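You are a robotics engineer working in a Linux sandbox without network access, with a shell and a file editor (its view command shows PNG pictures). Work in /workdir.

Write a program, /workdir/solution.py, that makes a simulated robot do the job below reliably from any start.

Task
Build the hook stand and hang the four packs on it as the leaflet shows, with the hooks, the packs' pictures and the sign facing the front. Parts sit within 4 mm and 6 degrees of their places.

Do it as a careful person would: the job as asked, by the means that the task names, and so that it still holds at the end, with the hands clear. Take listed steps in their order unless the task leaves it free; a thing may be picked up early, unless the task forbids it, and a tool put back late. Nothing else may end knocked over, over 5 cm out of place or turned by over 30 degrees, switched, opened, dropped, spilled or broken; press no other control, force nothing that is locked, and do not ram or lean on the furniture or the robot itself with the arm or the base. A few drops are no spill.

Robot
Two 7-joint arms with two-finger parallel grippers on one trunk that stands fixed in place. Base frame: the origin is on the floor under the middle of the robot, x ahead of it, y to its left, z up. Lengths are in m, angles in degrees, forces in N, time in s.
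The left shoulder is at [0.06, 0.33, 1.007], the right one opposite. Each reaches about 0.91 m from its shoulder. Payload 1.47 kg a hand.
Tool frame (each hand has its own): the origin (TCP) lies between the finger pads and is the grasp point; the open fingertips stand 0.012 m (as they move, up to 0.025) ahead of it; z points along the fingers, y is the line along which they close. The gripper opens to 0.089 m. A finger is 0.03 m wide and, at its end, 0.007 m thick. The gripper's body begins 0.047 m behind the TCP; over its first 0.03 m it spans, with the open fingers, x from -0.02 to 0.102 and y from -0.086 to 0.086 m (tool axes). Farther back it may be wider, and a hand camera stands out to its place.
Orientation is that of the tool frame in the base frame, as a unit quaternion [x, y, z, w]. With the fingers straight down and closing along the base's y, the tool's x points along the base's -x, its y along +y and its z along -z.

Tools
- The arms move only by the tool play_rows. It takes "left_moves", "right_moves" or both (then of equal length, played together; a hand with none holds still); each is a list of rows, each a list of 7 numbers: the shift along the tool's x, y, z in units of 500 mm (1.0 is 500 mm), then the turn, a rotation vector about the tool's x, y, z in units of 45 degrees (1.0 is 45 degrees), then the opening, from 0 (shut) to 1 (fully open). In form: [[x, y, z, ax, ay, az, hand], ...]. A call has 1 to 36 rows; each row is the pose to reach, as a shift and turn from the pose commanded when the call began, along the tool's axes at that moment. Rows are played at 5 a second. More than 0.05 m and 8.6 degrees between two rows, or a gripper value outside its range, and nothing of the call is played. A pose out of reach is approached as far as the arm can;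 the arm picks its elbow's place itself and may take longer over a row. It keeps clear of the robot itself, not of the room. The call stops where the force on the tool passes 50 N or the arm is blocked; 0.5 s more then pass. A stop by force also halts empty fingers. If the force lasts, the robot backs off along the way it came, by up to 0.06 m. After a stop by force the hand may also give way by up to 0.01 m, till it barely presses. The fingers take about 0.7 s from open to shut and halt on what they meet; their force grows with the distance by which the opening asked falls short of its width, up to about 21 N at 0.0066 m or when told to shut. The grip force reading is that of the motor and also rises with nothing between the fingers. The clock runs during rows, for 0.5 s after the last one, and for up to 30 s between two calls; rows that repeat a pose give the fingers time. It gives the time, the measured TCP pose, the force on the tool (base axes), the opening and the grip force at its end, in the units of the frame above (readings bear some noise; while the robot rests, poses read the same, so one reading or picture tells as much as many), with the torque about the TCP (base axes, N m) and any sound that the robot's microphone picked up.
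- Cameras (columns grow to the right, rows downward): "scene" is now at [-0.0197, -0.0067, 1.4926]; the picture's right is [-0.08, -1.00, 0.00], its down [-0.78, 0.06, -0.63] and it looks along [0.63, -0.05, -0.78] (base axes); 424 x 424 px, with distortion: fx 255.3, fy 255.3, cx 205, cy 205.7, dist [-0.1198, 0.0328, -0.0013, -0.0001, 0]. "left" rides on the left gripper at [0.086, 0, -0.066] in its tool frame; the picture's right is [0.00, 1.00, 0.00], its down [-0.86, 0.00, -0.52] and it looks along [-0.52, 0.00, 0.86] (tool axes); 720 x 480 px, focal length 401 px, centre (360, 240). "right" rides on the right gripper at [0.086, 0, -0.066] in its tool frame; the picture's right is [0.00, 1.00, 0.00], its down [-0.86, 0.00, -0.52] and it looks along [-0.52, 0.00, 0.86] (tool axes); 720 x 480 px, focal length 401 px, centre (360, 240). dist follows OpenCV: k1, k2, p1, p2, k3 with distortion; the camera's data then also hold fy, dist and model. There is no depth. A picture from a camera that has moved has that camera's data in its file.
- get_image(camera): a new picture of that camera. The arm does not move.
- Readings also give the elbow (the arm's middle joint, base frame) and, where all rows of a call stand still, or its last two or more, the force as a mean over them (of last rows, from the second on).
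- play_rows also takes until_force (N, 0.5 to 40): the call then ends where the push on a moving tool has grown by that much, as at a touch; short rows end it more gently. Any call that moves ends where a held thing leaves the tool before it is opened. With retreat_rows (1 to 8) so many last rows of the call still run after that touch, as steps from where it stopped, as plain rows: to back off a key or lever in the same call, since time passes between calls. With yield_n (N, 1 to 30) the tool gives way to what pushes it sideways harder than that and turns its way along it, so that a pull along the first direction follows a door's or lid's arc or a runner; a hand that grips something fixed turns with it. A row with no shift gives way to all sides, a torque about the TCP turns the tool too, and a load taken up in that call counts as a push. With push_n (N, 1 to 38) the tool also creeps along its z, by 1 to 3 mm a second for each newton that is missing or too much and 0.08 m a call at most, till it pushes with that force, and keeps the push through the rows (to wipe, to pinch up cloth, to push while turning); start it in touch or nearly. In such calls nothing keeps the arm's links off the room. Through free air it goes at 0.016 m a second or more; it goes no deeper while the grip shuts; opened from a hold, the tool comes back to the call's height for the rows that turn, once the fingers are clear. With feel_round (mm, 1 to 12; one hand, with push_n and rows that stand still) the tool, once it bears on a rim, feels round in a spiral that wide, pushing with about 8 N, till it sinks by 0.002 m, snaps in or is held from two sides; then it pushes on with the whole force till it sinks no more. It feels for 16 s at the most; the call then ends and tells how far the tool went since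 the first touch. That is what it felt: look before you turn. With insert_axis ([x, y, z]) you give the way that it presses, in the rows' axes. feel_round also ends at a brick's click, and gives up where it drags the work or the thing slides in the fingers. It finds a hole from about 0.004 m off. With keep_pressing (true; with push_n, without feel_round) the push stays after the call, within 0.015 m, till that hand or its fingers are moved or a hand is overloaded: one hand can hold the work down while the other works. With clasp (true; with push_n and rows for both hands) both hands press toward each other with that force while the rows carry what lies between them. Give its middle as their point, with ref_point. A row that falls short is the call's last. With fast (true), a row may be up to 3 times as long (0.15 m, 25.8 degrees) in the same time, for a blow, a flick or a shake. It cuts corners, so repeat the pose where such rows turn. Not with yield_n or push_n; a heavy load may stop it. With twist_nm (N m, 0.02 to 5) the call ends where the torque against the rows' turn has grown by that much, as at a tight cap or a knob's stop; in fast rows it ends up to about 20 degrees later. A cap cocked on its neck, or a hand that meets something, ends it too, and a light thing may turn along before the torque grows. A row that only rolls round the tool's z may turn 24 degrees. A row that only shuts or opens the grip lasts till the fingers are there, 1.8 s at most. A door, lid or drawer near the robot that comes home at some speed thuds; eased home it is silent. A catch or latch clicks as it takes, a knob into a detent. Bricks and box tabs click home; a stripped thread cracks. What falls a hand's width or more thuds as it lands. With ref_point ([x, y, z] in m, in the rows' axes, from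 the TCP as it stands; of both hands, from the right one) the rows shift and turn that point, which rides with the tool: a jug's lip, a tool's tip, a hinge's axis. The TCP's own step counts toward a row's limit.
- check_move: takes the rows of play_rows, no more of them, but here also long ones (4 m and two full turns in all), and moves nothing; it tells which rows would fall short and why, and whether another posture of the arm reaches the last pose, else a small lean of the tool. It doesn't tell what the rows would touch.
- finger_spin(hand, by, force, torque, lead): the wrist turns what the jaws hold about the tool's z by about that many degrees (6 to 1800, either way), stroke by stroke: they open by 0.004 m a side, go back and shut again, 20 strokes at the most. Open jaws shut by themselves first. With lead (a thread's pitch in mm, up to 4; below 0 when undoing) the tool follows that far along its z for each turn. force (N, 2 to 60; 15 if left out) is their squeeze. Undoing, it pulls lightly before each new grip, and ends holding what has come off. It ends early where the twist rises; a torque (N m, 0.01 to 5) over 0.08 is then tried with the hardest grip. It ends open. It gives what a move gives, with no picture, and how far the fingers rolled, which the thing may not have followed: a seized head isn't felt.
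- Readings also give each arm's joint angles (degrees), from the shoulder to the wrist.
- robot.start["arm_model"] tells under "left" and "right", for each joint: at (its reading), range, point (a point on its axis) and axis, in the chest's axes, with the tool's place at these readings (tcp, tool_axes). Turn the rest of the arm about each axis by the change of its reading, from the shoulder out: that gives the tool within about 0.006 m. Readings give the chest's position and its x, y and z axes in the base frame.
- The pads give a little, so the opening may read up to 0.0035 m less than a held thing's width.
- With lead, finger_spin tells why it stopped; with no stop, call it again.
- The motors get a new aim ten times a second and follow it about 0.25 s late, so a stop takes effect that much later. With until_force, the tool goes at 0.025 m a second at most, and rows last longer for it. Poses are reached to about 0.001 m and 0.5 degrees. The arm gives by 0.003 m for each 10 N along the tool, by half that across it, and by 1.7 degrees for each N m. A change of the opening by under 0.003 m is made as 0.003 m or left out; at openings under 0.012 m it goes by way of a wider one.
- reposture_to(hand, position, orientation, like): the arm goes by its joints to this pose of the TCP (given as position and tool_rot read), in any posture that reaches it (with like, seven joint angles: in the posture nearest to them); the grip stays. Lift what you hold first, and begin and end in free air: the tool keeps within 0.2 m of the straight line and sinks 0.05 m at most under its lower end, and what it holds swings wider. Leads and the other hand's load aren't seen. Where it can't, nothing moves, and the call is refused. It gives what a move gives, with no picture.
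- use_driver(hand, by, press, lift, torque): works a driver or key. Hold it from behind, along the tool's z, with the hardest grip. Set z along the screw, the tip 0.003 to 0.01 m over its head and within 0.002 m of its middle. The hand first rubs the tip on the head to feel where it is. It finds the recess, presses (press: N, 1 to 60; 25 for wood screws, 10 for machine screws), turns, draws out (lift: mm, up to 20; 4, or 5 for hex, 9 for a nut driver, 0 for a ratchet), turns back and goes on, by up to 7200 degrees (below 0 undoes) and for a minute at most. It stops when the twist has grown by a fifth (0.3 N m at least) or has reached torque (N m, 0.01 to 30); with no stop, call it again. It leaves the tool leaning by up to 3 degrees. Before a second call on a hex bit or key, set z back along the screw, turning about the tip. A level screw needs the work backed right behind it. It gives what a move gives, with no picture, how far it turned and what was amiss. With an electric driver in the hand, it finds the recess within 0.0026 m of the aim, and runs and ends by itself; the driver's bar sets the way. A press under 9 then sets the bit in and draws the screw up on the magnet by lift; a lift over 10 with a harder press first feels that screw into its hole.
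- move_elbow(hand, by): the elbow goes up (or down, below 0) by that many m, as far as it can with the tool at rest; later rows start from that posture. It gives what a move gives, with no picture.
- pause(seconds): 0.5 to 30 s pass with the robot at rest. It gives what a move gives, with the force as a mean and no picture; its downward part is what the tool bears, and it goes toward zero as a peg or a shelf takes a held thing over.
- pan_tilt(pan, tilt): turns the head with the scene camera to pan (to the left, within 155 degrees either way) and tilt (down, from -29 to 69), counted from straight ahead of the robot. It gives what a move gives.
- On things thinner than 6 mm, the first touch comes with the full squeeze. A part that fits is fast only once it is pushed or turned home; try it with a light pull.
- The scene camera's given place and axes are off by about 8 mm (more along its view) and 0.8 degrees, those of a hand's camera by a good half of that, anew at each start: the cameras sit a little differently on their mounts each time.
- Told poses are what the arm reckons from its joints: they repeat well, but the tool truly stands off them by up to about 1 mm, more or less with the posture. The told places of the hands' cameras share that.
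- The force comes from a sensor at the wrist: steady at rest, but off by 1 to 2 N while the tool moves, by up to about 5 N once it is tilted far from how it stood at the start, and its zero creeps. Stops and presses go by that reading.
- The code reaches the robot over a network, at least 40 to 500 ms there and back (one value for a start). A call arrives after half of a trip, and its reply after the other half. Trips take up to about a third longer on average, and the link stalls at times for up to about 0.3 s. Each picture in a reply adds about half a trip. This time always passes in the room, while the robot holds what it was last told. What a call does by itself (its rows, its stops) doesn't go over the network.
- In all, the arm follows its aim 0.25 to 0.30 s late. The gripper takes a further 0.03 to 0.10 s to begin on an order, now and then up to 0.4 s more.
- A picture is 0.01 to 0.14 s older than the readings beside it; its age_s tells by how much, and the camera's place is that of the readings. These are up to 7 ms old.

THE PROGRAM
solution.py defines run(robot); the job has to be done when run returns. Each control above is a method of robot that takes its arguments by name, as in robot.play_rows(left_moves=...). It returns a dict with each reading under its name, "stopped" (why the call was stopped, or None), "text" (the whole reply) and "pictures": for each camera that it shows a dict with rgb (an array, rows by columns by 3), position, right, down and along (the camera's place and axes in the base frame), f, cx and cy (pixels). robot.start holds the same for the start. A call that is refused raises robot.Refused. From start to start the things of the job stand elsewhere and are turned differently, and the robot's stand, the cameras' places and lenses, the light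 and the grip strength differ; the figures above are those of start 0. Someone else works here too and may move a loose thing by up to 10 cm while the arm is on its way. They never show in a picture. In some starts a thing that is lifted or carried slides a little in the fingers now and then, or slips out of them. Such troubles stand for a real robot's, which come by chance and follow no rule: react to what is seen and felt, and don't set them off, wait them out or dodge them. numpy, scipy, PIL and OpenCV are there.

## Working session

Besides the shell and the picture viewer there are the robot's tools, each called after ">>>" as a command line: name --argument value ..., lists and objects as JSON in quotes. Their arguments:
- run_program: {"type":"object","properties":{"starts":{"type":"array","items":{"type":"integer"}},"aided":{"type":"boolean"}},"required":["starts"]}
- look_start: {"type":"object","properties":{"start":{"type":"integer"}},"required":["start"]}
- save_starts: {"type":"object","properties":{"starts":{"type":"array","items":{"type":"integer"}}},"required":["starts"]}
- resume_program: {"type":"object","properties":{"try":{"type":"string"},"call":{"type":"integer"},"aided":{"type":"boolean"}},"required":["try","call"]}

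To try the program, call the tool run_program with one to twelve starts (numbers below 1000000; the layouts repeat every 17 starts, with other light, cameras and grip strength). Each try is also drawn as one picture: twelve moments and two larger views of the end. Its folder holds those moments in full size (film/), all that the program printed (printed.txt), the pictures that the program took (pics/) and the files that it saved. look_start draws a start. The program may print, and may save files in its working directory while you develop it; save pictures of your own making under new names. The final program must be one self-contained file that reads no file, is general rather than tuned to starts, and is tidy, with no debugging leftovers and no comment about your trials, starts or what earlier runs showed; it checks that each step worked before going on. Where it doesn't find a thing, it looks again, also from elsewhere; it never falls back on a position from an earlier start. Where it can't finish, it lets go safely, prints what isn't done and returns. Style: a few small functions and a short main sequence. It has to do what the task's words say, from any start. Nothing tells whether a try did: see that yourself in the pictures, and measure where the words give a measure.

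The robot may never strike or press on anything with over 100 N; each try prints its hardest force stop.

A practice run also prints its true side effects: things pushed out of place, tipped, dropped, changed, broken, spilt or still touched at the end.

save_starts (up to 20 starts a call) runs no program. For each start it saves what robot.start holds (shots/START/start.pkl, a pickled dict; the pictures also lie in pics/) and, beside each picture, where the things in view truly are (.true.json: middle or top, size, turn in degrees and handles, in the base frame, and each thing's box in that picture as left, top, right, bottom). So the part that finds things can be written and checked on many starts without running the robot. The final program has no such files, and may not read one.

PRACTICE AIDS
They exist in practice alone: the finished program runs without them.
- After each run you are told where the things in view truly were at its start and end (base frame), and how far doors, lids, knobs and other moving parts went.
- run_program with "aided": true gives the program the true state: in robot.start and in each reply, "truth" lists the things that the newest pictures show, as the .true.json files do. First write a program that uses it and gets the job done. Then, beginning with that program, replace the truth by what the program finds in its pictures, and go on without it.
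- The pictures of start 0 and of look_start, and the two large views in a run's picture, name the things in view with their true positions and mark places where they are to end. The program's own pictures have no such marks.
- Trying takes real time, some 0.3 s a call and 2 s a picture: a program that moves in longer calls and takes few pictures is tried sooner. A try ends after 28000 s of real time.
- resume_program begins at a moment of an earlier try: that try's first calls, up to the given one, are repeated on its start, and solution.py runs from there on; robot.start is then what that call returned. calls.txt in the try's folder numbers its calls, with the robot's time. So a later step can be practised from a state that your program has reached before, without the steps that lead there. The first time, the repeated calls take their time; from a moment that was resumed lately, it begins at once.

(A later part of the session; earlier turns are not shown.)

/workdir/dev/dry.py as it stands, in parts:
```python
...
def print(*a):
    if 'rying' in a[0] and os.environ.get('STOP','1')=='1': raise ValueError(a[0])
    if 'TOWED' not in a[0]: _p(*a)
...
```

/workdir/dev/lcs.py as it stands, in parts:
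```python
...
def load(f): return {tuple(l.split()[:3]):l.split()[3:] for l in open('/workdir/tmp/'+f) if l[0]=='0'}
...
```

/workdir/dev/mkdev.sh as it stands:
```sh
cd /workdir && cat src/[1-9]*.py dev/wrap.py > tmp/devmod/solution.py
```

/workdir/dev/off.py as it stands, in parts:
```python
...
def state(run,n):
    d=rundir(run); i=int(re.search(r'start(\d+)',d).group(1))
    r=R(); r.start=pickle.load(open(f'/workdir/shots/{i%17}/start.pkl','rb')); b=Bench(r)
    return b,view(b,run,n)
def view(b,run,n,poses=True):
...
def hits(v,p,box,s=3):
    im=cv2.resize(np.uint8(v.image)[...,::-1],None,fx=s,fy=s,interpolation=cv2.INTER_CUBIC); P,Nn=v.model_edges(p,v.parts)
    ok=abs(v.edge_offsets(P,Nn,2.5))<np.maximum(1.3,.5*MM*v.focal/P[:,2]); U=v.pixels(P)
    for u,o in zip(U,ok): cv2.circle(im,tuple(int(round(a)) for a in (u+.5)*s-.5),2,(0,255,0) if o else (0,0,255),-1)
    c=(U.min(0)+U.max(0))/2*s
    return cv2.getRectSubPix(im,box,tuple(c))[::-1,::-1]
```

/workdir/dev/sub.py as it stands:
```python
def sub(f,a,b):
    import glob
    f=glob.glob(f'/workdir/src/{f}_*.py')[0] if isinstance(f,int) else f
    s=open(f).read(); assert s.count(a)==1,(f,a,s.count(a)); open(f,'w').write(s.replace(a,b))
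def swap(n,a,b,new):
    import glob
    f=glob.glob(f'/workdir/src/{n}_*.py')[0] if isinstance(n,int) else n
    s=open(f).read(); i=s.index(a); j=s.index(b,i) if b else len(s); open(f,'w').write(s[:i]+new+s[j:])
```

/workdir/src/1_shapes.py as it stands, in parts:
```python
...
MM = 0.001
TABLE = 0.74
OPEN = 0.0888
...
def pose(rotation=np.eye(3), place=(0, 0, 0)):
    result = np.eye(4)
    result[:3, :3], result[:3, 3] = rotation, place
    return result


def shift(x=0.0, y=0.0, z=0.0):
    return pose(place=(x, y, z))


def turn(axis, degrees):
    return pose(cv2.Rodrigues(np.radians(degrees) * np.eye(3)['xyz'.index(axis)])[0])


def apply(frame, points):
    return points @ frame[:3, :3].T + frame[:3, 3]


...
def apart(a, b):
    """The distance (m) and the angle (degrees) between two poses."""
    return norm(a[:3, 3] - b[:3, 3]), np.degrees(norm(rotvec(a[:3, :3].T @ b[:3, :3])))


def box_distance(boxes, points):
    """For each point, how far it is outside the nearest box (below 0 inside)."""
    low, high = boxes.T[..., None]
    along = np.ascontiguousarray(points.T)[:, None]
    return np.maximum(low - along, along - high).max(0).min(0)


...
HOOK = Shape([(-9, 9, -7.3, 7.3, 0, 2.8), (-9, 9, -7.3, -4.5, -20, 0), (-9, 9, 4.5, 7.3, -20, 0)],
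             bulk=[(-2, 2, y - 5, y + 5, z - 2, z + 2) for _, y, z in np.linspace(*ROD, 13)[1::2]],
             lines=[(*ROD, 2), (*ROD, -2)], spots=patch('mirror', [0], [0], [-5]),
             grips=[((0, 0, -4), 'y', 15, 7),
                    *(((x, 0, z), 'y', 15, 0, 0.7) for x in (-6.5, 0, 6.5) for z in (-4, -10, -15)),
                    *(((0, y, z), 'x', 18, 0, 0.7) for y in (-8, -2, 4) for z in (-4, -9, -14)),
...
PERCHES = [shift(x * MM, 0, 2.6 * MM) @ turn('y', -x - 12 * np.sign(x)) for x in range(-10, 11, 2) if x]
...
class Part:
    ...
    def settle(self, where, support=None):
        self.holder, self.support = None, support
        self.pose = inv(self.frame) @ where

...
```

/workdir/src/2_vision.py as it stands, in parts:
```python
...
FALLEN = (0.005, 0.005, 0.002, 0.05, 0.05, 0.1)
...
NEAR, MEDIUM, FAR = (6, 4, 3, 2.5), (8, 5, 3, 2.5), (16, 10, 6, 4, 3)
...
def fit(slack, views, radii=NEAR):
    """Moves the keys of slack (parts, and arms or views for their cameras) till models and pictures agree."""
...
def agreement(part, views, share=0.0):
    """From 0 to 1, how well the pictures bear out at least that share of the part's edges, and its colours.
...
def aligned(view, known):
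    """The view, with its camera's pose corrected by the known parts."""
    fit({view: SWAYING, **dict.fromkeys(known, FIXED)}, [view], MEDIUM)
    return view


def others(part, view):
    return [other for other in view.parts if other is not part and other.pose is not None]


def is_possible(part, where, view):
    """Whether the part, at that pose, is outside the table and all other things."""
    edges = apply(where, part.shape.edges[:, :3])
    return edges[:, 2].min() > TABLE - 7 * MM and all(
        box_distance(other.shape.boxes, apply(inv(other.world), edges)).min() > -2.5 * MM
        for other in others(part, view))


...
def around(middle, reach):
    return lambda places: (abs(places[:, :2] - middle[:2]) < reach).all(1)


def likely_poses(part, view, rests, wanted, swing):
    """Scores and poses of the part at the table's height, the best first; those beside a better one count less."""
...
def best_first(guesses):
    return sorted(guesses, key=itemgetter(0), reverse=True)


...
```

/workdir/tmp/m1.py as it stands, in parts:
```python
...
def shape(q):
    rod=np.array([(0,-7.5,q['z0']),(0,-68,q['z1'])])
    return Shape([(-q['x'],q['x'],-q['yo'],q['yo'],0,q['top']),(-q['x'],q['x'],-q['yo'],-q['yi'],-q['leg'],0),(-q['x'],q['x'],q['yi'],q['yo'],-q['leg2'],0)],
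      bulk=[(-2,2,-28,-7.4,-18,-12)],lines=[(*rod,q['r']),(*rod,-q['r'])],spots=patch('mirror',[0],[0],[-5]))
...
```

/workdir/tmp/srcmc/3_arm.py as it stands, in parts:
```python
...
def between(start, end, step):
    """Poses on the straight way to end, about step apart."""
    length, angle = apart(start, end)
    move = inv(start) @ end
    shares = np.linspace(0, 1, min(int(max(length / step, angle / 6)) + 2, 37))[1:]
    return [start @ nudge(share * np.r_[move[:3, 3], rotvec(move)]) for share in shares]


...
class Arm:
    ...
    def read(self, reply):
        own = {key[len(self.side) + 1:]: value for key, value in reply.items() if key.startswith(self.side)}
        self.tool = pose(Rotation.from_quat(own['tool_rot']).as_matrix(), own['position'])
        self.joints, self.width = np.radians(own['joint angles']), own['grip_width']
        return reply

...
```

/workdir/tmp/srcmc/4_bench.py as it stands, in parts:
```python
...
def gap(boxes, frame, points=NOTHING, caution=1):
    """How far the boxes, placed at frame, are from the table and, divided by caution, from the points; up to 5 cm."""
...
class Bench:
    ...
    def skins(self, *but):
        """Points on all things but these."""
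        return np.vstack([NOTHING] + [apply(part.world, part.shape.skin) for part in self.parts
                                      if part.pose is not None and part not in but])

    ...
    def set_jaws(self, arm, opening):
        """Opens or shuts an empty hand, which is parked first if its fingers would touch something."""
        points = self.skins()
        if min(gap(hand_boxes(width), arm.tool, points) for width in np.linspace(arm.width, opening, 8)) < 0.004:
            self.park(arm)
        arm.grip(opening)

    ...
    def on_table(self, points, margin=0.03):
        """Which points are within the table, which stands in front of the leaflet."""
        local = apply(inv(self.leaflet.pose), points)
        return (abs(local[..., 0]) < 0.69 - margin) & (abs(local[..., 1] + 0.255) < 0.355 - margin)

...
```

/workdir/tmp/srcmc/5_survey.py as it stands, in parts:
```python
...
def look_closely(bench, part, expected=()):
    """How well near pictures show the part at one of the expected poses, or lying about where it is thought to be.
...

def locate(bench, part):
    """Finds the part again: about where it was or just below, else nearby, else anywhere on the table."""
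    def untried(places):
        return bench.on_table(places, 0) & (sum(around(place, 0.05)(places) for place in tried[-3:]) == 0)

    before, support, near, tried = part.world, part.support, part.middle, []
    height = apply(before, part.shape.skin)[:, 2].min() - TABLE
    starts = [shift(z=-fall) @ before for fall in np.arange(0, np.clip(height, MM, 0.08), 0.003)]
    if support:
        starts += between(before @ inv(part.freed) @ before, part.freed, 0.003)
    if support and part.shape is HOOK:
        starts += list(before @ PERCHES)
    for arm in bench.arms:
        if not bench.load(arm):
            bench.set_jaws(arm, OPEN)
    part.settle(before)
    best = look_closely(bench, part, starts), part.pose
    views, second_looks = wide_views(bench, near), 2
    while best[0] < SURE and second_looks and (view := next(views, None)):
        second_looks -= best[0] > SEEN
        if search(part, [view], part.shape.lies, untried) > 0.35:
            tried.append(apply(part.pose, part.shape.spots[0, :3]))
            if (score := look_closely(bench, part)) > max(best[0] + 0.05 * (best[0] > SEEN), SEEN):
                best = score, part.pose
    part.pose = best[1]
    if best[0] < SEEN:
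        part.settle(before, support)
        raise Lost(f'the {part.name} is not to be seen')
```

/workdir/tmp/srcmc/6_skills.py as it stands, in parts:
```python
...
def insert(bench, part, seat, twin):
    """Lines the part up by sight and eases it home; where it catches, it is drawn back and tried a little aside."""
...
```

```bash
cd /workdir && cat src/6*.py
```

```text
# ---------------------------------------------------------------- taking and putting

class Seat:
    """Where a part goes. where() gives the pose in which to let go of it, from its supports as last seen.

    out: the way till it is free of them. raised: how much higher it travels along that way.
    press: how far to push it down beyond. engaged: how near it has to be before it is let go. All these in mm.
    sag: how it settles then. leeway: how shallow or slanted a grasp will do.
    """

    def __init__(self, where, out, supports=(), hover=25, raised=0, press=2, engaged=4, sag=np.eye(4), cost=0,
                 leeway=np.inf):
        self.where, self.supports, self.sag, self.cost, self.leeway = where, supports, sag, cost, leeway
        self.axis, self.raised, self.pressed = np.array(out) / norm(out), shift(z=raised * MM), shift(z=-press * MM)
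        self.depth, self.hover, self.engaged = norm(out) * MM, (norm(out) + hover) * MM, engaged * MM

    def at(self, out):
        return self.raised @ self.where() @ shift(*self.axis * out)

    def admits(self, grasp):
        tool = self.at(0) @ grasp.tool
        return grasp.cost + 3 * lean(tool) < self.leeway and hand_fits([tool], grasp.width - 0.004)

    def holds(self, part, within):
        return not part.holder and np.less(part.misfit(self.where() @ self.sag), (within, 2000 * within)).all()


def on_table(where, cost=0):
    return Seat(lambda: where, (0, 0, 15), press=1.5, cost=cost)


def has_hold(arm, grasp):
    return -0.002 < arm.width - grasp.width < 0.003


def reach_for(bench, arm, part, grasp):
    """Shuts the fingers on the part, after a look at whether it is still there."""
    bench.set_jaws(arm, grasp.width + SPARE)
    bench.travel(arm, part.world @ grasp.entry @ shift(z=-STAND_OFF))
    if not refit(part, [arm.look(bench.parts)]):
        raise Trouble(f'the {part.name} is not where it was')
    if part.shape is HOOK and part.support:
        part.pose = part.pose @ inv(SAG)  # Gripped as it leans, it would bind on its rail.
    arm.slide(part.world @ grasp.entry @ shift(z=0.01 - STAND_OFF))
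    if arm.slide(part.world @ grasp.entry, until_force=5):
        arm.grip(grasp.width - part.shape.squeeze)
    if not has_hold(arm, grasp):
        arm.grip(grasp.width + SPARE)
        arm.back_off()
        raise Trouble(f'the fingers did not get hold of the {part.name}')


def take(bench, arm, part, grasp):
    reach_for(bench, arm, part, grasp)
    if part.holder:
        let_go(part.holder, part)
    before, support, gripped = part.world, part.support, arm.aim
    lift, off = part.freed @ inv(before), inv(arm.tool) @ before @ grasp.entry
    part.pose = shift(off[0, 3], 0, off[2, 3]) @ turn('y', np.degrees(rotvec(off)[1])) @ inv(grasp.tool)
    part.holder, part.grasp, part.support = arm, grasp, None
    arm.slide(lift @ gripped, until_force=10)
    check_hold(part)
    if support and part.shape is HOOK and arm.weigh() > 1.3:
        arm.slide(gripped, until_force=6)
        let_go(arm, part)
        part.settle(before, support)
        raise Trouble(f'the {part.name} sticks on its rail')


def check_hold(part):
    if not has_hold(part.holder, part.grasp):
        raise Trouble(f'the {part.name} has slipped out of the fingers')


def confirm(bench, view):
    """Objects if the picture should show the stand plainly and does not, unless closer looks have just found it."""
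    hits = [hit for part in bench.stand() for hit in edge_hits(part, view)]
    if not bench.just_located and len(hits) > 80 and np.mean(hits) < 0.4:
        raise Trouble('the stand is not where it was')


def side_view(bench, part, seat):
    """A picture of the held part and the stand by the other hand's camera, in a list; empty if there is none."""
    arm, closing = bench.other(part.holder), part.holder.tool[:3, 1]
    view = None if arm.is_at(arm.rest) else arm.look(bench.parts)
    for distance in (0.34, 0.42, 0.5):
        view = view or bench.inspect(arm, apply(seat.at(seat.depth), part.shape.middle), distance,
                                     lambda sight: abs(sight @ closing) > 0.5)
    return [aligned(view, bench.stand())] if view else []


def watch(bench, part, seat, pushed=False):
    """Sees where the seat is and how the part sits in the fingers, where a push may also have shifted it."""
    own = [part.holder.look(bench.parts)]
    check_hold(part)
    for support in seat.supports:
        refit(support, own)
    side = side_view(bench, part, seat) if part.shape.is_long else []
    for view in own + side if seat.supports and not pushed else ():
        confirm(bench, view)
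    return track(part, side + own * (part.shape is POST) or own, [DOWN] + [seat.where()[:3, :3] @ seat.axis] * pushed)


def let_go(arm, part):
    part.settle(part.world)
    arm.grip(arm.width + 0.011)
    arm.back_off()


def insert(bench, part, seat, twin):
    """Lines the part up by sight and eases it home; where it catches, it is drawn back and tried a little aside."""
    def tool(where, aside=(0, 0)):
        return where @ shift(*aside) @ twin @ inv(part.pose)

    arm = part.holder
    for aside in 0.8 * MM * np.array([(0, 0), (0, 0), (0, 1), (0, -1), (1, 0), (-1, 0)]):
        for out in (0.004, 0.002):
            if not watch(bench, part, seat):
                raise Trouble(f'the {part.name} has slid too far in the fingers')
            arm.slide(tool(seat.at(seat.depth + out), aside), until_force=8)
        home = tool(seat.at(0), aside)
        play({arm: between(arm.aim, home, 0.003) + between(home, tool(seat.pressed @ seat.where(), aside), 0.003)},
             until_force=5)
        watch(bench, part, seat, pushed=True)
        if part.misfit(seat.where())[0] < seat.engaged:
            return
        arm.slide(tool(seat.at(seat.depth + 0.01)), until_force=10)
    raise Trouble(f'the {part.name} does not go home')


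def carry(bench, part, plan):
    """Takes the part, unless it is held already, puts it on the plan's seat and sees where it came to rest."""
    _, arm, grasp, seat, twin = plan
    if not part.holder:
        for post in (post for post in bench.posts if post in seat.supports):
            refit(post, list(islice(bench.look_about(arm, apply(post.world, np.array([0, 0, 0.19])), 0.17), 2)))
        take(bench, arm, part, grasp)
    bench.travel(arm, seat.at(seat.hover) @ twin @ inv(part.pose))
    if seat.supports:
        try:
            insert(bench, part, seat, twin)
        except Trouble:
            if has_hold(arm, grasp):
                arm.slide(seat.at(seat.hover) @ twin @ inv(part.pose), until_force=10)
            raise
    else:
        if not part.shape.is_long:
            watch(bench, part, seat)
        arm.slide(seat.pressed @ seat.where() @ twin @ inv(part.pose), step=0.003, until_force=4)
        check_hold(part)
    let_go(arm, part)
    part.settle(seat.where() @ seat.sag @ twin, bench.base if seat.supports else None)
    views = [arm.look(bench.parts)]
    if (part.shape is HOOK and not seat.supports) or not refit(part, views):
        locate(bench, part)
    elif part.shape is HOOK:
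        check_perch(bench, part, views)


def free_places(bench, part, rest, keep_out):
    """Poses in which the part can rest clear of all else on the table, and how clear."""
    points = np.vstack([bench.skins(part, bench.leaflet), *keep_out])[:, :2]
    taken = cKDTree(np.unique(np.round(points / 0.008), axis=0) * 0.008)
    middle = bench.leaflet.pose[:2, 3] - apply(rest, part.shape.middle)[:2]
    places = np.array([shift(*middle + spot) @ turn('z', yaw) @ rest for yaw in range(0, 360, 30)
                       for spot in product(np.arange(-0.58, -0.19, 0.025), np.arange(-0.64, 0.65, 0.04))])
    skin = part.shape.skin[::1 + len(part.shape.skin) // 100]
    skins = skin @ places[:, :3, :3].transpose(0, 2, 1) + places[:, None, :3, 3]
    clear = taken.query(skins[..., :2])[0].min(1) * bench.on_table(skins).all(1)
    return places[clear > 0.04], clear[clear > 0.04]


def onward_costs(bench, part, seat, grasps):
    """By rest, arm and grasp: the cost of getting the part to its seat, setting it down on the way where need be."""
    def direct(arm, grasp):
        ways = [ends @ twin @ grasp.tool for twin in part.shape.twins if seat.admits(grasp)]
        return min((arm.strain(way[1]) for way in ways if can_work(arm, way, grasp.width - 0.004, points)),
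                   default=np.inf)

    points, ends = bench.skins(part), np.array([seat.at(seat.hover), seat.at(0)])
    held = np.array([[direct(arm, grasp) for grasp in grasps] for arm in bench.arms])
    usable = np.array([[grasp.cost + lean(rest @ grasp.tool) if hand_fits([rest @ grasp.tool], grasp.width) else np.inf
                        for grasp in grasps] for rest in part.shape.stops])
    for _ in part.shape.rests:
        lying = (usable + held.min(0)).min(1, keepdims=True)
        held = np.minimum(held, 1 + (usable + lying).min(0))
    return usable[:, None] + held


def relay(bench, part, seat, keep_out=()):
    """A plan to set the part down on the table, so turned that it is easiest to take on to its seat."""
    grasps = [grasp for grasp in part.shape.grasps if grasp.is_square]
    stops = zip(part.shape.stops, onward_costs(bench, part, seat, grasps))
    best = np.inf, None
    for rest, onward in sorted(stops, key=lambda stop: stop[1].min()):
        places, clear = free_places(bench, part, rest, keep_out)
        if 2 * onward.min() < best[0] and len(places):
            handiest = np.argwhere(onward < onward.min() + 1.5)
            costs = np.min([onward[a, g] + bench.arms[a].strain(places @ grasps[g].tool) for a, g in handiest], 0)
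            costs += onward.min() + norm(places[:, :3, 3] - part.middle, axis=1) + 8 * np.maximum(0.09 - clear, 0)
            plan = bench.plan(part, [on_table(places[k], costs[k] - costs.min()) for k in np.argsort(costs)[:500]])
            if plan and plan.cost + costs.min() < best[0]:
                best = plan.cost + costs.min(), plan
    if not best[1]:
        raise NoGrasp(f'no grasp takes the {part.name} toward its place')
    return best[1]


def meeting(bench, part):
    """A plan to hold the part out in the air, and the grasp by which the other hand can take it there."""
    options, things = [], bench.skins(part)
    for height, yaw, tilt in product((0.95, 1.1), range(0, 360, 45), (0, 45, -45)):
        where = shift(0.45, 0, height) @ turn('z', yaw) @ turn('x', tilt)
        if gap(part.shape.boxes, where, things, 3) > 0.04 and (plan := bench.plan(part, [on_table(where)])):
            taker = bench.other(plan.arm)
            points = np.vstack([things, halo(plan.arm, plan.arm.solve(where @ plan.grasp.tool))])
            options += [(plan.cost + lean(grasp.tool) + taker.strain(where @ grasp.tool), plan, taker, grasp, points)
                        for grasp in part.shape.grasps if not grasp.cost]
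    for _, plan, taker, grasp, points in sorted(options, key=itemgetter(0)):
        tool = plan.seat.where() @ grasp.tool
        if can_work(taker, [shift(z=0.05) @ tool, tool], grasp.width, points):
            return plan, grasp
    raise NoGrasp(f'the hands find no way to pass the {part.name} between them')


def hand_over(bench, part):
    """Lifts a part however it lies, and passes it to the other hand for a proper grasp."""
    for _ in range(3):
        plan, grasp = meeting(bench, part)
        if not part.holder:
            take(bench, plan.arm, part, plan.grasp)
        bench.travel(plan.arm, plan.seat.where() @ inv(part.pose))
        if watch(bench, part, plan.seat) and part.misfit(plan.seat.where())[1] < 6:
            return take(bench, bench.other(plan.arm), part, grasp)
    raise Trouble(f'the {part.name} keeps turning in the fingers')


def sweeps(bench, part, first_course):
    """Gains and level shifts that take the part through free space toward the arms or away from other things."""
    skin, points = apply(part.world, part.shape.skin[::1 + len(part.shape.skin) // 200]), bench.skins(part)
    flat, lengths = (1, 1, 0.15), np.arange(0, 0.16, 0.005)
    taken = cKDTree(points[points[:, 2] > skin[:, 2].min() + 0.004] * flat)
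    for course in range(first_course, first_course + 360, 20):
        moves = np.outer(lengths, turn('z', course)[:3, 0])
        clear = taken.query((skin + moves[:, None]) * flat)[0].min(1) * bench.on_table(part.middle + moves, 0.06)
        is_free = np.minimum.accumulate(clear > np.minimum(0.008, 0.15 * lengths - 0.003))
        reach = np.min([norm(part.middle + moves - arm.points[0], axis=1) for arm in bench.arms], 0)
        ease = 2 * np.minimum(clear, 0.05) - np.maximum(reach, 0.55)
        yield from ((ease[k] - ease[0], moves[k]) for k in (6, 12, 20, 30) if is_free[k] and ease[k] > ease[0] + 0.005)


def strokes(bench, part, moves):
    """Arms and tool poses by which shut fingers would push the part by one of the moves, in their order."""
    skin, tips = apply(part.world, part.shape.skin), hand_boxes(0)[[0, 4]]
    tools = [aimed(apply(part.world, part.shape.balance), yaw, pitch) @ turn('z', roll)
             for yaw, pitch, roll in product(range(0, 360, 30), (0, 20, 35, 50, 65), range(0, 360, 90))]
    tools = np.array([shift(z=max(skin[:, 2].min() - TABLE, 0) + 0.003 - gap(tips, tool)) @ tool for tool in tools])
    for move in moves:
        ahead = move / norm(move)
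        strains = np.array([arm.strain(tools) + arm.strain(shift(*move) @ tools) for arm in bench.arms])
        for a, k in zip(*np.unravel_index(strains.argsort(None)[:(strains < HOPELESS).sum()], strains.shape)):
            backs = (shift(*-back * ahead) @ tools[k] for back in np.arange(0.02, 0.2, 0.01))
            start = next((tool for tool in backs if gap(hand_boxes(SPARE), tool, skin) > TIGHT), None)
            if start is not None and hand_fits([start], 0, skin):
                yield bench.arms[a], [start, *between(start, shift(*move + 0.012 * ahead) @ start, 0.02)]


def rake(bench, part, count):
    """Pushes a thing that no grasp gets at toward open ground, on another course at each count."""
    points = bench.skins(part)
    for arm, way in strokes(bench, part, [move for _, move in best_first(sweeps(bench, part, 7 * count))]):
        if all(can_work(arm, way[::step], 0, points) for step in (-1, 1)):
            bench.set_jaws(arm, 0)
            bench.travel(arm, way[0] @ shift(z=-STAND_OFF))
            if arm.slide(way[0], until_force=4):
                arm.slide(way[-1], step=0.005, until_force=6)
                part.pose = shift(*(arm.tool - way[0])[:2, 3]) @ part.pose
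            arm.back_off()
            bench.park(arm)
            return


def recover(bench, part):
    """Takes stock after a trouble: the part may have been dropped, and it or the base may have been moved."""
    arm = part.holder
    if arm and not has_hold(arm, part.grasp):
        part.settle(part.world)
        arm.back_off()
    elif arm:
        bench.park(bench.other(arm))
        bench.park(arm)
    for thing in dict.fromkeys((part.support or bench.base, part)):
        if not thing.holder:
            locate(bench, thing)


def persist(bench, part, attempt):
    """Repeats attempt(count) till it tells of success."""
    last = None
    for count in range(14):
        try:
            if isinstance(last, NoGrasp) and not (part.holder or part.support):
                rake(bench, part, count)
            if last:
                recover(bench, part)
            bench.just_located = bool(last)
            if attempt(count):
                return
            last = None
        except Trouble as trouble:
            print(f'Trying again: {trouble}.')
            last = trouble
    raise Trouble(f'the {part.name} could not be put in its place')


def place(bench, part, seat):
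    """Gets the part to its seat; the more often it is seen there, the more of a misfit is put down to the cameras."""
    limits = chain((3, 3.5, 4, 5), repeat(6))

    def attempt(count):
        if not part.holder and part.misfit(seat.at(0))[0] < 0.035:
            part.settle(part.world, bench.base)
            if seat.holds(part, next(limits) * MM):
                return True
        if part is bench.sign and part.world[2, 2] < 0.5:
            hand_over(bench, part)
        direct = not (part.holder and count % 3 == 2) and bench.plan(part, [seat])
        carry(bench, part, direct or relay(bench, part, seat))
        return False

    persist(bench, part, attempt)
```

```bash
cd /workdir && cat src/7*.py; cat dev/inject.py; cat tmp/inject.txt; cat dev/mk.sh dev/res.sh dev/inj.sh
```

```text
# ---------------------------------------------------------------- bringing the base within reach

def heading(direction):
    return turn('z', np.degrees(np.arctan2(direction[1], direction[0])))


def towed(start, x, goal):
    """The base's poses while its socket at x is drawn straight to the goal and its other end trails."""
    socket, tail = np.array([x, 0.03, 0]), np.array([-x, 0, 0])
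    way = [start]
    for point in np.linspace(apply(start, socket), (*goal[:2], TABLE), 9)[1:]:
        way.append(shift(*point) @ heading(point - apply(way[-1], tail)) @ heading(socket - tail).T @ shift(*-socket))
    return way


def outer_reaches(bench):
    """For the stand's outer posts, hooks and packs: each arm's cost of fetching it, and the choice of tool poses."""
    reaches = []
    for part, x, y, z, handover in ((bench.posts[0], 135, 30, 60, 3), (bench.hooks[0], 99, 30, 220, 3),
                                    (bench.packs[0], 99, -55, 90, 0.7)):
        fetches = [(arm, handover * (arm is not bench.nearer(part.middle))) for arm in bench.arms]
        tools = [grasp.tool for grasp in part.shape.grasps
                 if not grasp.cost and not (part.shape.hangs and grasp.tool[1, 2] < -0.1)]
        reaches += [(fetches, shift(side * x * MM, y * MM, z * MM) @ tools) for side in (1, -1)]
    return reaches


def remoteness(reaches, where):
    """How hard it is to build on the base there, or a little farther off."""
    return sum(min(cost + arm.strain(shift(x=0.02) @ where @ tools).min() for arm, cost in fetches) ** 2
               for fetches, tools in reaches)


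def tow_grasp(bench, x, way, points):
    options = [(arm.strain(way[0] @ grasp.tool) + arm.strain(way[-1] @ grasp.tool), arm, grasp)
               for arm, grasp in product(bench.arms, BASE.grasps)
               if grasp.tool[0, 3] * x > 0 and grasp.tool[2, 2] < -0.6 and not grasp.cost]
    for _, arm, grasp in sorted(options, key=itemgetter(0))[:12]:
        if all(can_work(arm, way[::step] @ grasp.tool, grasp.width, points) for step in (2, -2)):
            return arm, grasp
    return None


def tow_plans(start):
    """Ways to walk the base to other places by one socket after the other; each leg is a socket's x and a way."""
    for back, aside, yaw, x in product(np.arange(0, 0.26, 0.03), np.arange(-0.12, 0.13, 0.04),
                                       (0, 20, -20, 40, -40), (0.135, -0.135)):
        goal = shift(-back, aside) @ start @ turn('z', yaw)
        first, second = apply(goal, np.array([(x, 0.03, 0), (-x, 0.03, 0)]))
        halfway = (first + apply(start, np.array([x, 0.03, 0]))) / 2
        for targets in ([first], [first, second], [halfway, second, first]):
            legs = []
            for socket, target in zip((x, -x, x), targets):
                legs.append((socket, towed(legs[-1][1][-1] if legs else start, socket, target)))
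            yield legs


def in_the_way(part, legs, margin):
    points = apply(part.pose, part.shape.skin[::5]) * (1, 1, 0) + (0, 0, TABLE)
    gaps = [box_distance(BASE.boxes[:1], apply(inv(where), points)).min() for _, way in legs for where in way[::2]]
    return min(gaps) < min(0.02, gaps[0] - 0.003) or gaps[-1] < margin


def plan_towing(bench):
    """The legs that bring the base within reach with least ado, and the things to be set aside for them."""
    reaches = outer_reaches(bench)
    best = remoteness(reaches, bench.base.pose) - 0.3, [], []
    plans = [(remoteness(reaches, legs[-1][1][-1]) + sum(0.15 + apart(way[0], way[-1])[0] for _, way in legs), legs)
             for legs in (tow_plans(bench.base.pose) if best[0] > 0.2 else ())]
    for cost, legs in sorted(plans, key=itemgetter(0)):
        if cost >= best[0]:
            break
        if bench.on_table(apply(legs[-1][1][-1], BASE.skin)).all() and not in_the_way(bench.board, legs, 0.03):
            things = [part for part in (bench.sign, bench.bar, *bench.packs) if in_the_way(part, legs, 0.04)]
            points = bench.skins(bench.base, *things)
            if cost + 0.4 * len(things) < best[0] and all(tow_grasp(bench, *leg, points) for leg in legs):
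                best = cost + 0.4 * len(things), legs, things
    return best[1:]


def tow(bench, x, goal):
    base = bench.base
    hold = tow_grasp(bench, x, towed(base.pose, x, goal), bench.skins(base))
    if not hold:
        raise Trouble('no hand gets at the socket')
    arm, grasp = hold
    reach_for(bench, arm, base, grasp)
    held = inv(base.pose) @ arm.aim
    way = towed(base.pose, x, goal) @ held
    play({arm: [tool for a, b in zip(way, way[1:]) for tool in between(a, b, 0.01)][:36]}, until_force=25)
    reached = arm.tool @ inv(held)
    base.pose = shift(*reached[:2, 3], TABLE) @ heading(reached[:3, 0])
    let_go(arm, base)
    locate(bench, base)


def set_aside(bench, part, legs):
    swept = [apply(where, BASE.skin) for _, way in legs for where in way[::2]]

    def attempt(_):
        if part.holder or in_the_way(part, legs, 0.03):
            carry(bench, part, relay(bench, part, on_table(legs[-1][1][-1] @ shift(0, 0.03, 0.2)), swept))
        return not in_the_way(part, legs, 0.03)

    persist(bench, part, attempt)


def bring_base(bench):
    """Draws the base nearer if the arms could not build on it where it is."""
    def attempt(count):
        legs, things = plan_towing(bench)
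        for part in things:
            set_aside(bench, part, legs)
        for x, way in legs:
            tow(bench, x, apply(way[-1], np.array([x, 0.03, 0])))
        return not legs or count > 2

    persist(bench, bench.base, attempt)


# ---------------------------------------------------------------- the job

# Posts and sleeves are drawn forward (mm) as they sink: with no play left behind them, the packs tip them less.
def in_socket(bench, x, drawn=0.7):
    return Seat(lambda: bench.base.pose @ shift(x, 0.03 - drawn * MM, 0.008), (0, drawn, 42), [bench.base], engaged=25)


def on_pins(bench, height, drawn):
    def where():
        a, b = sorted((apply(post.pose, np.array([0, 0, 0.2])) for post in bench.posts), key=itemgetter(0))
        return bench.base.pose @ shift(*(a + b)[:2] / 2, height * MM) @ heading(b - a) @ shift(y=-drawn * MM)
    return Seat(where, (0, drawn, 210 - height), bench.posts, hover=35, sag=shift(y=(drawn - 0.7) * MM))


def on_bar(bench, x):
    def where():
        bar = max(bench.bar.pose @ BAR.twins, key=lambda bar: bar[0, 0])
        return bench.base.pose @ shift(*apply(bar, np.array([x, 0, 21]) * MM)) @ heading(bar[:3, 0])
    return Seat(where, (0, 0, 20), [bench.base, bench.bar], sag=SAG, leeway=1.45)


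def on_hook(bench, hook):
    def where():
        x, _, z = apply(hook.pose, ROD.mean(0) * MM)
        return bench.base.pose @ shift(x, -0.007, z - 0.088)
    return Seat(where, (0, -33, 1.3), [bench.base, hook], raised=3.5, press=-1)


def build(bench, parts, seats):
    """One step of the leaflet: each part to its seat, the handiest first."""
    todo = dict(zip(parts, seats))
    while todo:
        plans = {part: bench.plan(part, [seat]) for part, seat in todo.items()}
        part = min(plans, key=lambda part: plans[part].cost if plans[part] else np.inf)
        place(bench, part, todo.pop(part))
        bench.todo.remove(part)


def rehang(bench, packs, seats):
    """Looks the stand over, and hangs up again any pack that has come off."""
    views = close_views(bench, bench.bar)
    bench.todo = [pack for pack in packs if not refit(pack, views)]
    for pack in bench.todo:
        locate(bench, pack)
    fallen = {pack: seat for pack, seat in zip(packs, seats) if pack.misfit(seat.where())[0] > 0.04}
    bench.todo = list(fallen)
    build(bench, fallen, fallen.values())


def set_down(bench, part):
    """Lowers a held part onto a free place, however it sits in the fingers, and lets go."""
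    arm = part.holder
    rest = max(part.shape.rests, key=lambda rest: rest[2, :3] @ part.world[2, :3])
    places, clear = free_places(bench, part, rest, ())
    tools = shift(z=0.06) @ places @ inv(part.pose)
    bench.travel(arm, tools[np.argmin(arm.strain(tools) - 20 * np.minimum(clear, 0.12))])
    arm.slide(shift(z=-0.08) @ arm.aim, step=0.003, until_force=4)
    let_go(arm, part)


def stand_clear(bench):
    """Sets down whatever is still held and takes the hands away."""
    steps = [partial(set_down, bench, part) for part in bench.parts if part.holder]
    for step in steps + [partial(bench.park, arm) for arm in bench.arms]:
        try:
            step()
        except Trouble as trouble:
            print(f'The hands may not be clear: {trouble}.')


def run(robot):
    bench = Bench(robot)
    try:
        survey(bench)
        packs, pegs = read_leaflet(bench), [on_hook(bench, hook) for hook in bench.hooks]
        bring_base(bench)
        build(bench, bench.posts, [in_socket(bench, x) for x in (0.135, -0.135)])
        build(bench, [bench.bar], [on_pins(bench, 168, drawn=2.2)])
        build(bench, bench.hooks, [on_bar(bench, x) for x in SEATS])
        build(bench, packs, pegs)
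        build(bench, [bench.sign], [on_pins(bench, 190, drawn=0.3)])
        rehang(bench, packs, pegs)
    except (Trouble, Lost, robot.Refused) as trouble:
        print(f'Stopped: {trouble}. Not done: {", ".join(part.name for part in bench.todo)}.')
    stand_clear(bench)


# ======== drop injection
DROPPED = set(); RNG = np.random.default_rng(int(time.time())); KINDS = open('/workdir/tmp/inject.txt').read().split()
def go(self, arm, goal):
    joints = arm.solve(goal)
    if joints is None: raise Trouble(f'the {arm.side} arm does not reach')
    if arm.is_at(goal): return
    way = self.route(arm, joints)
    for p in self.load(arm):
        if p.name not in DROPPED and any(k.replace('_', ' ') in p.name for k in KINDS):
            DROPPED.add(p.name); Q = [arm.joints] + way; L = np.cumsum([0] + [abs(b - a) @ LEVERS for a, b in zip(Q, Q[1:])]); u = RNG.random(); s = u * L[-1]
            for q, l in zip(way, L[1:]):
                if l < s: arm.swing(q)
            arm.swing(np.array([np.interp(s, L, c) for c in np.array(Q).T]))
            o = arm.opening; arm.grip(arm.width + .005); arm.robot.pause(seconds=1); arm.grip(o)
            print('DROP', p.name, '%.2f' % u, p.middle * 1000)
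            raise Trouble('injected drop')
    for q in way: arm.swing(q)
Bench.go = go
_place = place
def place(b, p, seat):
    if any(s in FAILED for s in seat.supports): return
    try: _place(b, p, seat); print('PLACED', p.name)
    except (Trouble, Lost) as t:
        print('FAILED', p.name, t); FAILED.append(p)
        if p.holder or p.shape in (POST, BAR): raise
        if isinstance(t, Lost): p.settle(shift(0.5, 0, 0))
FAILED = []; LIMIT[0] = 5000
post_1 bar hook
cd /workdir && cat src/[1-9]*.py dev/wrap.py > solution.py && python3 -c "import solution"
cd /workdir; for d in runs/$1*; do echo "== $d"; grep -h 'rying\|RESULT\|^END\|Trouble\|Error\|REFUSED\|not done\|Not done' $d/printed.txt | grep -v raise | cut -c1-250; done
cd /workdir; for d in runs/$1*; do echo "== $d"; grep -E '^DROP|^PLACED|^FAILED|Trying|^Stopped|^END|Error|^RESULT' $d/printed.txt | grep -v 'injected' | sed 's/Trying again: /  T /; s/  */ /g' | cut -c1-${2:-75} | uniq -c | sed 's/^ *1 //; s/^ *//' ; done
```

```bash
cd /workdir && cat > tmp/e.py <<'EOF'
exec(open('dev/sub.py').read())
sub(5, '''def locate(bench, part):
    """Finds the part again: about where it was or just below, else nearby, else anywhere on the table."""
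    def untried(places):
        return bench.on_table(places, 0) & (sum(around(place, 0.05)(places) for place in tried[-3:]) == 0)

    before, support, near, tried = part.world, part.support, part.middle, []
    height = apply(before, part.shape.skin)[:, 2].min() - TABLE
    starts = [shift(z=-fall) @ before for fall in np.arange(0, np.clip(height, MM, 0.08), 0.003)]
    if support:
        starts += between(before @ inv(part.freed) @ before, part.freed, 0.003)
    if support and part.shape is HOOK:
        starts += list(before @ PERCHES)
    for arm in bench.arms:
        if not bench.load(arm):
            bench.set_jaws(arm, OPEN)
    part.settle(before)
    best = look_closely(bench, part, starts), part.pose
''', '''def landings(bench, part, height):
    """Poses at or just below the part's last one, which was that high, in which something would bear it."""
    before, points = part.world, bench.skins(part)
    poses = [shift(z=-fall) @ before for fall in np.arange(0, np.clip(height, MM, 0.08), 0.003)]
    if part.support:
        poses += between(before @ inv(part.freed) @ before, part.freed, 0.003)
    if part.support and part.shape is HOOK:
        poses += list(before @ PERCHES)
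    return [where for where in poses if gap(part.shape.boxes, where, points) < 0.006]


def locate(bench, part):
    """Finds the part again: about where it was or just below, else nearby, else anywhere on the table."""
    def untried(places):
        return bench.on_table(places, 0) & (sum(around(place, 0.05)(places) for place in tried[-3:]) == 0)

    before, support, near, tried = part.world, part.support, part.middle, []
    height = apply(before, part.shape.skin)[:, 2].min() - TABLE
    expected = landings(bench, part, height)
    for arm in bench.arms:
        if not bench.load(arm):
            bench.set_jaws(arm, OPEN)
    part.settle(before if expected else shift(z=-height) @ before)
    best = look_closely(bench, part, expected), part.pose
''')
EOF
python3 tmp/e.py; cat dev/lc.sh; cat dev/lcs.py; sed -n 1,80p dev/lc.py
```

```text
cd /workdir; sh dev/mkdev.sh; for k in 0 1; do OMP_NUM_THREADS=1 python3 dev/lc.py $k 2 "$2" > tmp/$1.$k 2>&1 & done; wait; cat tmp/$1.0 tmp/$1.1 | sort > tmp/$1
import sys,collections,re
def load(f): return {tuple(l.split()[:3]):l.split()[3:] for l in open('/workdir/tmp/'+f) if l[0]=='0'}
def cls(v):
    s,e=float(v[1]),float(v[2]); right=v[0]=='pos' and e<8
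    return ('right' if right else 'wrong' if v[0]=='pos' else 'neg')+('_sure' if s>=.6 else '_seen' if s>.45 else '_no')
R=[load(f) for f in sys.argv[1:]]
for D in R:
    K=collections.defaultdict(collections.Counter)
    for k,v in D.items(): K[re.search('hook|post|bar|pack|sign',k[1]).group()][cls(v)]+=1
    for k in sorted(K): print(k,dict(sorted(K[k].items())))
    print('secs',sum(int(v[-1][:-1]) for v in D.values()))
for k,v in R[-1].items():
    c=cls(v)
    if (len(R)==1 and c not in('right_sure','neg_no') and not('hook' in k[1] and c in('wrong_no','right_seen'))) or (len(R)>1 and c!=cls(R[0][k])): print(*k,*(R[0][k][1:3] if len(R)>1 else ()),'->',*v[:5])
import sys; sys.path.insert(0,'/workdir/dev')
from off import *
S.print=lambda *a,**k:None
C=pickle.load(open('/workdir/tmp/lc.pkl','rb')); k,m=map(int,sys.argv[1:3]); pat=sys.argv[3]
C=[c for c in C if re.search(pat,'%s %s %s %d'%(c[0],c[1],'pos' if c[5] else 'neg',c[3]))]
for run,name,p,n,first,t in C[k::m]:
    b,v=state(run+'/',n); part=[q for q in b.parts if q.name==name][0]; V=[view(b,run+'/',p,False),v]
    for w in V: aligned(w,[o for o in others(part,w) if not o.holder])
    S.close_views=lambda b,p,count=2: V if count==2 else []
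    t0=time.time(); s=look_closely(b,part); e=norm(part.middle-t['centre'])*1000 if t else -1
    print(run,name.replace(' ','_'),n,'pos' if t else 'neg','%.2f'%s,'%.0f'%e,'tilt %.0f/%s'%(np.degrees(np.arccos(min(part.pose[2,2],1))),t and t['tilt']),'%.0fs'%(time.time()-t0),flush=True)
```

```bash
cd /workdir && python3 dev/lcs.py lcA lcB; grep 040_start14 tmp/lcA tmp/lcB; cat dev/off.py | head -60
```

```text
bar {'right_no': 1, 'right_seen': 4, 'right_sure': 17, 'wrong_no': 2}
hook {'neg_no': 38, 'neg_seen': 1, 'right_seen': 7, 'right_sure': 65, 'wrong_no': 6, 'wrong_seen': 1}
pack {'neg_no': 6, 'neg_sure': 6, 'right_seen': 1, 'right_sure': 13, 'wrong_no': 3}
post {'neg_no': 27, 'neg_sure': 1, 'right_no': 1, 'right_seen': 5, 'right_sure': 7, 'wrong_no': 12}
sign {'neg_no': 6, 'neg_sure': 1, 'right_sure': 7}
secs 376
bar {'right_no': 1, 'right_seen': 3, 'right_sure': 18, 'wrong_no': 2}
hook {'neg_no': 38, 'neg_sure': 1, 'right_no': 1, 'right_seen': 4, 'right_sure': 67, 'wrong_no': 5, 'wrong_seen': 2}
pack {'neg_no': 6, 'neg_sure': 6, 'right_seen': 1, 'right_sure': 13, 'wrong_no': 3}
post {'neg_no': 26, 'neg_seen': 1, 'neg_sure': 1, 'right_no': 1, 'right_seen': 4, 'right_sure': 13, 'wrong_no': 7}
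sign {'neg_no': 6, 'neg_sure': 1, 'right_sure': 7}
secs 587
031_start13 hook_2 770 0.39 779 -> pos 0.50 778 tilt 89/90
031_start2 hook_3 1464 0.59 -1 -> neg 0.62 -1 tilt 3/None
031_start9 hook_4 1430 0.57 3 -> pos 0.64 1 tilt 90/90
031_start9 hook_4 807 0.53 1 -> pos 0.61 1 tilt 91/90
034_start13 cross_bar 192 0.59 1 -> pos 0.60 1 tilt 84/90
036_start12 post_1 333 0.55 0 -> pos 0.62 0 tilt 90/90
040_start14 hook_2 330 0.49 3 -> pos -0.17 2 tilt 13/90
040_start2 post_1 204 0.21 161 -> pos 0.68 1 tilt 102/102
040_start2 post_1 210 0.36 9 -> pos 0.70 1 tilt 102/102
040_start2 post_1 216 0.19 57 -> pos 0.66 1 tilt 102/102
040_start2 post_1 240 0.35 -1 -> neg 0.52 -1 tilt 82/None
050_start126 post_1 192 0.43 22 -> pos 0.69 1 tilt 99/98
050_start126 post_1 258 0.38 8 -> pos 0.76 2 tilt 98/98
tmp/lcA:040_start14 cross_bar 74 pos 0.80 1 tilt 0/0 0s
tmp/lcA:040_start14 hook_2 330 pos 0.49 3 tilt 17/90 3s
tmp/lcA:040_start14 hook_2 408 neg 0.05 -1 tilt 91/None 1s
tmp/lcA:040_start14 hook_2 414 pos 0.49 4 tilt 12/90 2s
tmp/lcA:040_start14 hook_2 521 pos 0.47 4 tilt 1/0 2s
tmp/lcA:040_start14 hook_2 542 pos 0.64 3 tilt 2/0 0s
tmp/lcA:040_start14 hook_3 612 pos 0.70 1 tilt 88/90 3s
tmp/lcA:040_start14 hook_3 654 pos 0.67 3 tilt 91/90 2s
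tmp/lcA:040_start14 hook_3 679 pos 0.63 1 tilt 8/7 2s
tmp/lcA:040_start14 hook_4 814 neg 0.26 -1 tilt 85/None 2s
tmp/lcA:040_start14 hook_4 865 neg 0.19 -1 tilt 12/None 3s
tmp/lcA:040_start14 hook_4 919 neg 0.38 -1 tilt 39/None 2s
tmp/lcA:040_start14 post_1 156 neg 0.08 -1 tilt 1/None 0s
tmp/lcB:040_start14 cross_bar 74 pos 0.80 1 tilt 0/0 0s
tmp/lcB:040_start14 hook_2 330 pos -0.17 2 tilt 13/90 3s
tmp/lcB:040_start14 hook_2 408 neg 0.05 -1 tilt 91/None 1s
tmp/lcB:040_start14 hook_2 414 pos 0.49 4 tilt 12/90 3s
tmp/lcB:040_start14 hook_2 521 pos 0.47 4 tilt 1/0 4s
tmp/lcB:040_start14 hook_2 542 pos 0.64 3 tilt 2/0 0s
tmp/lcB:040_start14 hook_3 612 pos 0.68 1 tilt 90/90 4s
tmp/lcB:040_start14 hook_3 654 pos 0.67 3 tilt 91/90 4s
tmp/lcB:040_start14 hook_3 679 pos 0.65 1 tilt 9/7 3s
tmp/lcB:040_start14 hook_4 814 neg 0.28 -1 tilt 85/None 3s
tmp/lcB:040_start14 hook_4 865 neg 0.22 -1 tilt 11/None 3s
tmp/lcB:040_start14 hook_4 919 neg 0.37 -1 tilt 39/None 6s
tmp/lcB:040_start14 post_1 156 neg 0.08 -1 tilt 1/None 0s
import pickle,sys,time,re,glob
sys.path.insert(0,'/workdir/tmp/devmod')
import solution as S
from solution import *
class R: pass
def rundir(run): return f'/workdir/runs/{run[:-1]}' if run[-1]=='/' else sorted(glob.glob(f'/workdir/runs/{run}*'))[0]
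def state(run,n):
    d=rundir(run); i=int(re.search(r'start(\d+)',d).group(1))
    r=R(); r.start=pickle.load(open(f'/workdir/shots/{i%17}/start.pkl','rb')); b=Bench(r)
    return b,view(b,run,n)
def view(b,run,n,poses=True):
    d=rundir(run)
    D=pickle.load(open(f'{d}/v{n:03d}.pkl','rb')); A={a.side:a for a in b.arms}; P={p.name:p for p in b.parts}
    a=A[D['side']]; a.width,a.mount,a.told_mount,a.grey=D['width'],D['mount'],D['told_mount'],D['grey']
    if poses:
        for name,T,h,s in D['parts']: P[name].pose,P[name].holder,P[name].support=T,A.get(h),P.get(s)
    v=View(a,D['picture'],b.parts); a.tool=a.aim=v.tool; v.n=n; S.TRUTH[:]=D['truth']; q=a.solve(a.tool)
    if q is not None: a.joints=q
    return v
def hits(v,p,box,s=3):
    im=cv2.resize(np.uint8(v.image)[...,::-1],None,fx=s,fy=s,interpolation=cv2.INTER_CUBIC); P,Nn=v.model_edges(p,v.parts)
    ok=abs(v.edge_offsets(P,Nn,2.5))<np.maximum(1.3,.5*MM*v.focal/P[:,2]); U=v.pixels(P)
    for u,o in zip(U,ok): cv2.circle(im,tuple(int(round(a)) for a in (u+.5)*s-.5),2,(0,255,0) if o else (0,0,255),-1)
    c=(U.min(0)+U.max(0))/2*s
    return cv2.getRectSubPix(im,box,tuple(c))[::-1,::-1]
```

```bash
cd /workdir && sh dev/mkdev.sh; cat > tmp/t.py <<'EOF'
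import sys; sys.path.insert(0,'/workdir/dev')
from off import *
C=pickle.load(open('/workdir/tmp/lc.pkl','rb'))
for run,name,p,n,first,t in C:
    if run=='040_start14' and n==330:
        b,v=state(run+'/',n); part=[q for q in b.parts if q.name==name][0]; V=[view(b,run+'/',p,False),v]
        for w in V: aligned(w,[o for o in others(part,w) if not o.holder])
        S.close_views=lambda b,p,count=2: V if count==2 else []
        _rock=S.rock
        def rock(part,views,share):
            print('before',apply(part.pose,part.shape.edges[:,:3])[:,2].min()-TABLE, agreement(part,views,share))
            s=_rock(part,views,share); print('rock',share,s,apply(part.pose,part.shape.edges[:,:3])[:,2].min()-TABLE,[(o.name,round(box_distance(o.shape.boxes, apply(inv(o.world), apply(part.pose,part.shape.edges[:,:3]))).min(),4)) for o in others(part,v) if norm(o.middle-part.middle)<.2]); return s
        S.rock=rock
        print(look_closely(b,part),t)
        cv2.imwrite('/workdir/tmp/a.png',np.hstack([hits(w,part,(600,600)) for w in V]))
EOF
OMP_NUM_THREADS=1 timeout 200 python3 tmp/t.py
```

```text
before 0.010892478417193874 0.4612546125461255
rock 0.66 0.6787330316742082 0.004187975101540786 [('base', np.float64(0.0358)), ('board', np.float64(-0.0019)), ('post 2', np.float64(0.0625)), ('hook 3', np.float64(0.0728)), ('hook 4', np.float64(0.1208)), ('sign', np.float64(0.1367))]
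before 0.004187975101540786 0.6147540983606558
rock 1 0 0.004187975101540786 [('base', np.float64(0.0358)), ('board', np.float64(-0.0019)), ('post 2', np.float64(0.0625)), ('hook 3', np.float64(0.0728)), ('hook 4', np.float64(0.1208)), ('sign', np.float64(0.1367))]
-0.17 {'name': 'display hook', 'centre': [0.577, 0.225, 0.755], 'size': [0.018, 0.076, 0.024], 'yaw': 37.0, 'tilt': 90, 'foot_top_z': [0.736, 0.773]}
```

View /workdir/tmp/a.png

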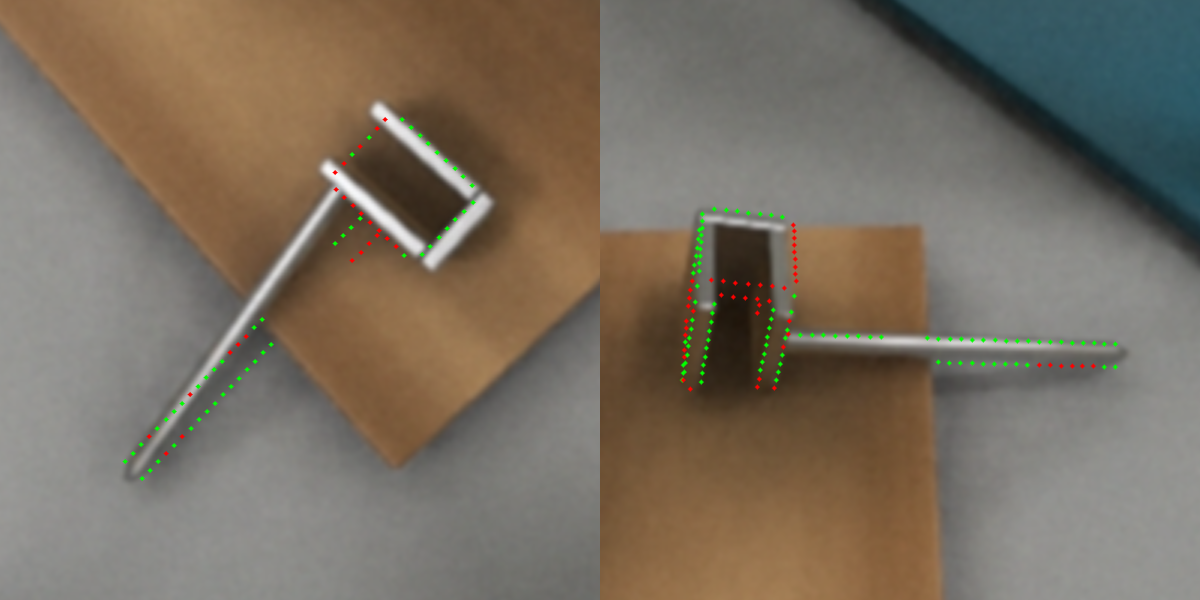

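```bash
cd /workdir && cat > tmp/t.py <<'EOF'
import sys; sys.path.insert(0,'/workdir/dev')
from off import *
C=pickle.load(open('/workdir/tmp/lc.pkl','rb'))
for run,name,p,n,first,t in C:
    if run=='040_start14' and n in (330,414):
        b,v=state(run+'/',n); part=[q for q in b.parts if q.name==name][0]; V=[view(b,run+'/',p,False),v]
        for w in V: aligned(w,[o for o in others(part,w) if not o.holder])
        R=[]
        for y in (90,-90):
          for x in (6,12,18):
            for yaw in range(0,360,6):
                T=turn('z',yaw)@turn('x',x)@turn('y',y); T=shift(*(np.array(t['centre'])-apply(T,part.shape.middle)))@T
                part.pose=T; fit({part:FALLEN},V,MEDIUM); R.append((agreement(part,V,.66),y,x,yaw,is_possible(part,part.pose,v),part.pose))
        R=best_first(R); print([r[:5] for r in R[:4]]); part.pose=R[0][5]
        print(rock(part,V,.66),part.pose[:3,:3][2], apply(part.pose,part.shape.edges[:,:3])[:,2].min()-TABLE)
        if n==330: cv2.imwrite('/workdir/tmp/a.png',np.hstack([hits(w,part,(600,600)) for w in V]))
        true=part.pose; near=part.middle
        G=likely_poses(part,V[0],part.shape.lies,around(near, 0.03 + part.shape.size / 2),180)
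        print([(k,round(s,2),np.round(apart(w,true),3).tolist()) for k,(s,w) in enumerate(G) if apart(w,true)[1]<25][:5], G[0][0], G[40][0])
EOF
OMP_NUM_THREADS=1 timeout 300 python3 tmp/t.py
```

```text
[(np.float64(0.7863501483679525), 90, 12, 306, True), (np.float64(0.7810650887573964), 90, 12, 312, True), (np.float64(0.7705882352941177), 90, 18, 306, True), (np.float64(0.6580645161290323), 90, 12, 300, True)]
0.7807807807807807 [-1.   0.3  0. ] 0.004852946071694175
[(2, np.float64(0.9), [0.012, 9.25]), (7, np.float64(0.86), [0.012, 11.166]), (31, np.float64(0.76), [0.018, 11.166]), (36, np.float64(0.75), [0.013, 16.128]), (62, np.float64(0.68), [0.018, 9.25])] 0.908326299097747 0.732904771634066
[(np.float64(0.7413333333333333), 90, 18, 300, True), (np.float64(0.7380952380952381), 90, 12, 306, True), (np.float64(0.7313829787234043), 90, 18, 306, True), (np.float64(0.6976127320954907), 90, 12, 300, True)]
0.7659574468085106 [-1.   0.3 -0. ] 0.005239430263971112
[(0, np.float64(0.89), [0.017, 17.143]), (3, np.float64(0.83), [0.018, 10.332]), (22, np.float64(0.74), [0.018, 10.332]), (44, np.float64(0.71), [0.019, 11.541]), (69, np.float64(0.66), [0.014, 11.541])] 0.8850498379295072 0.7136443141330032
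```

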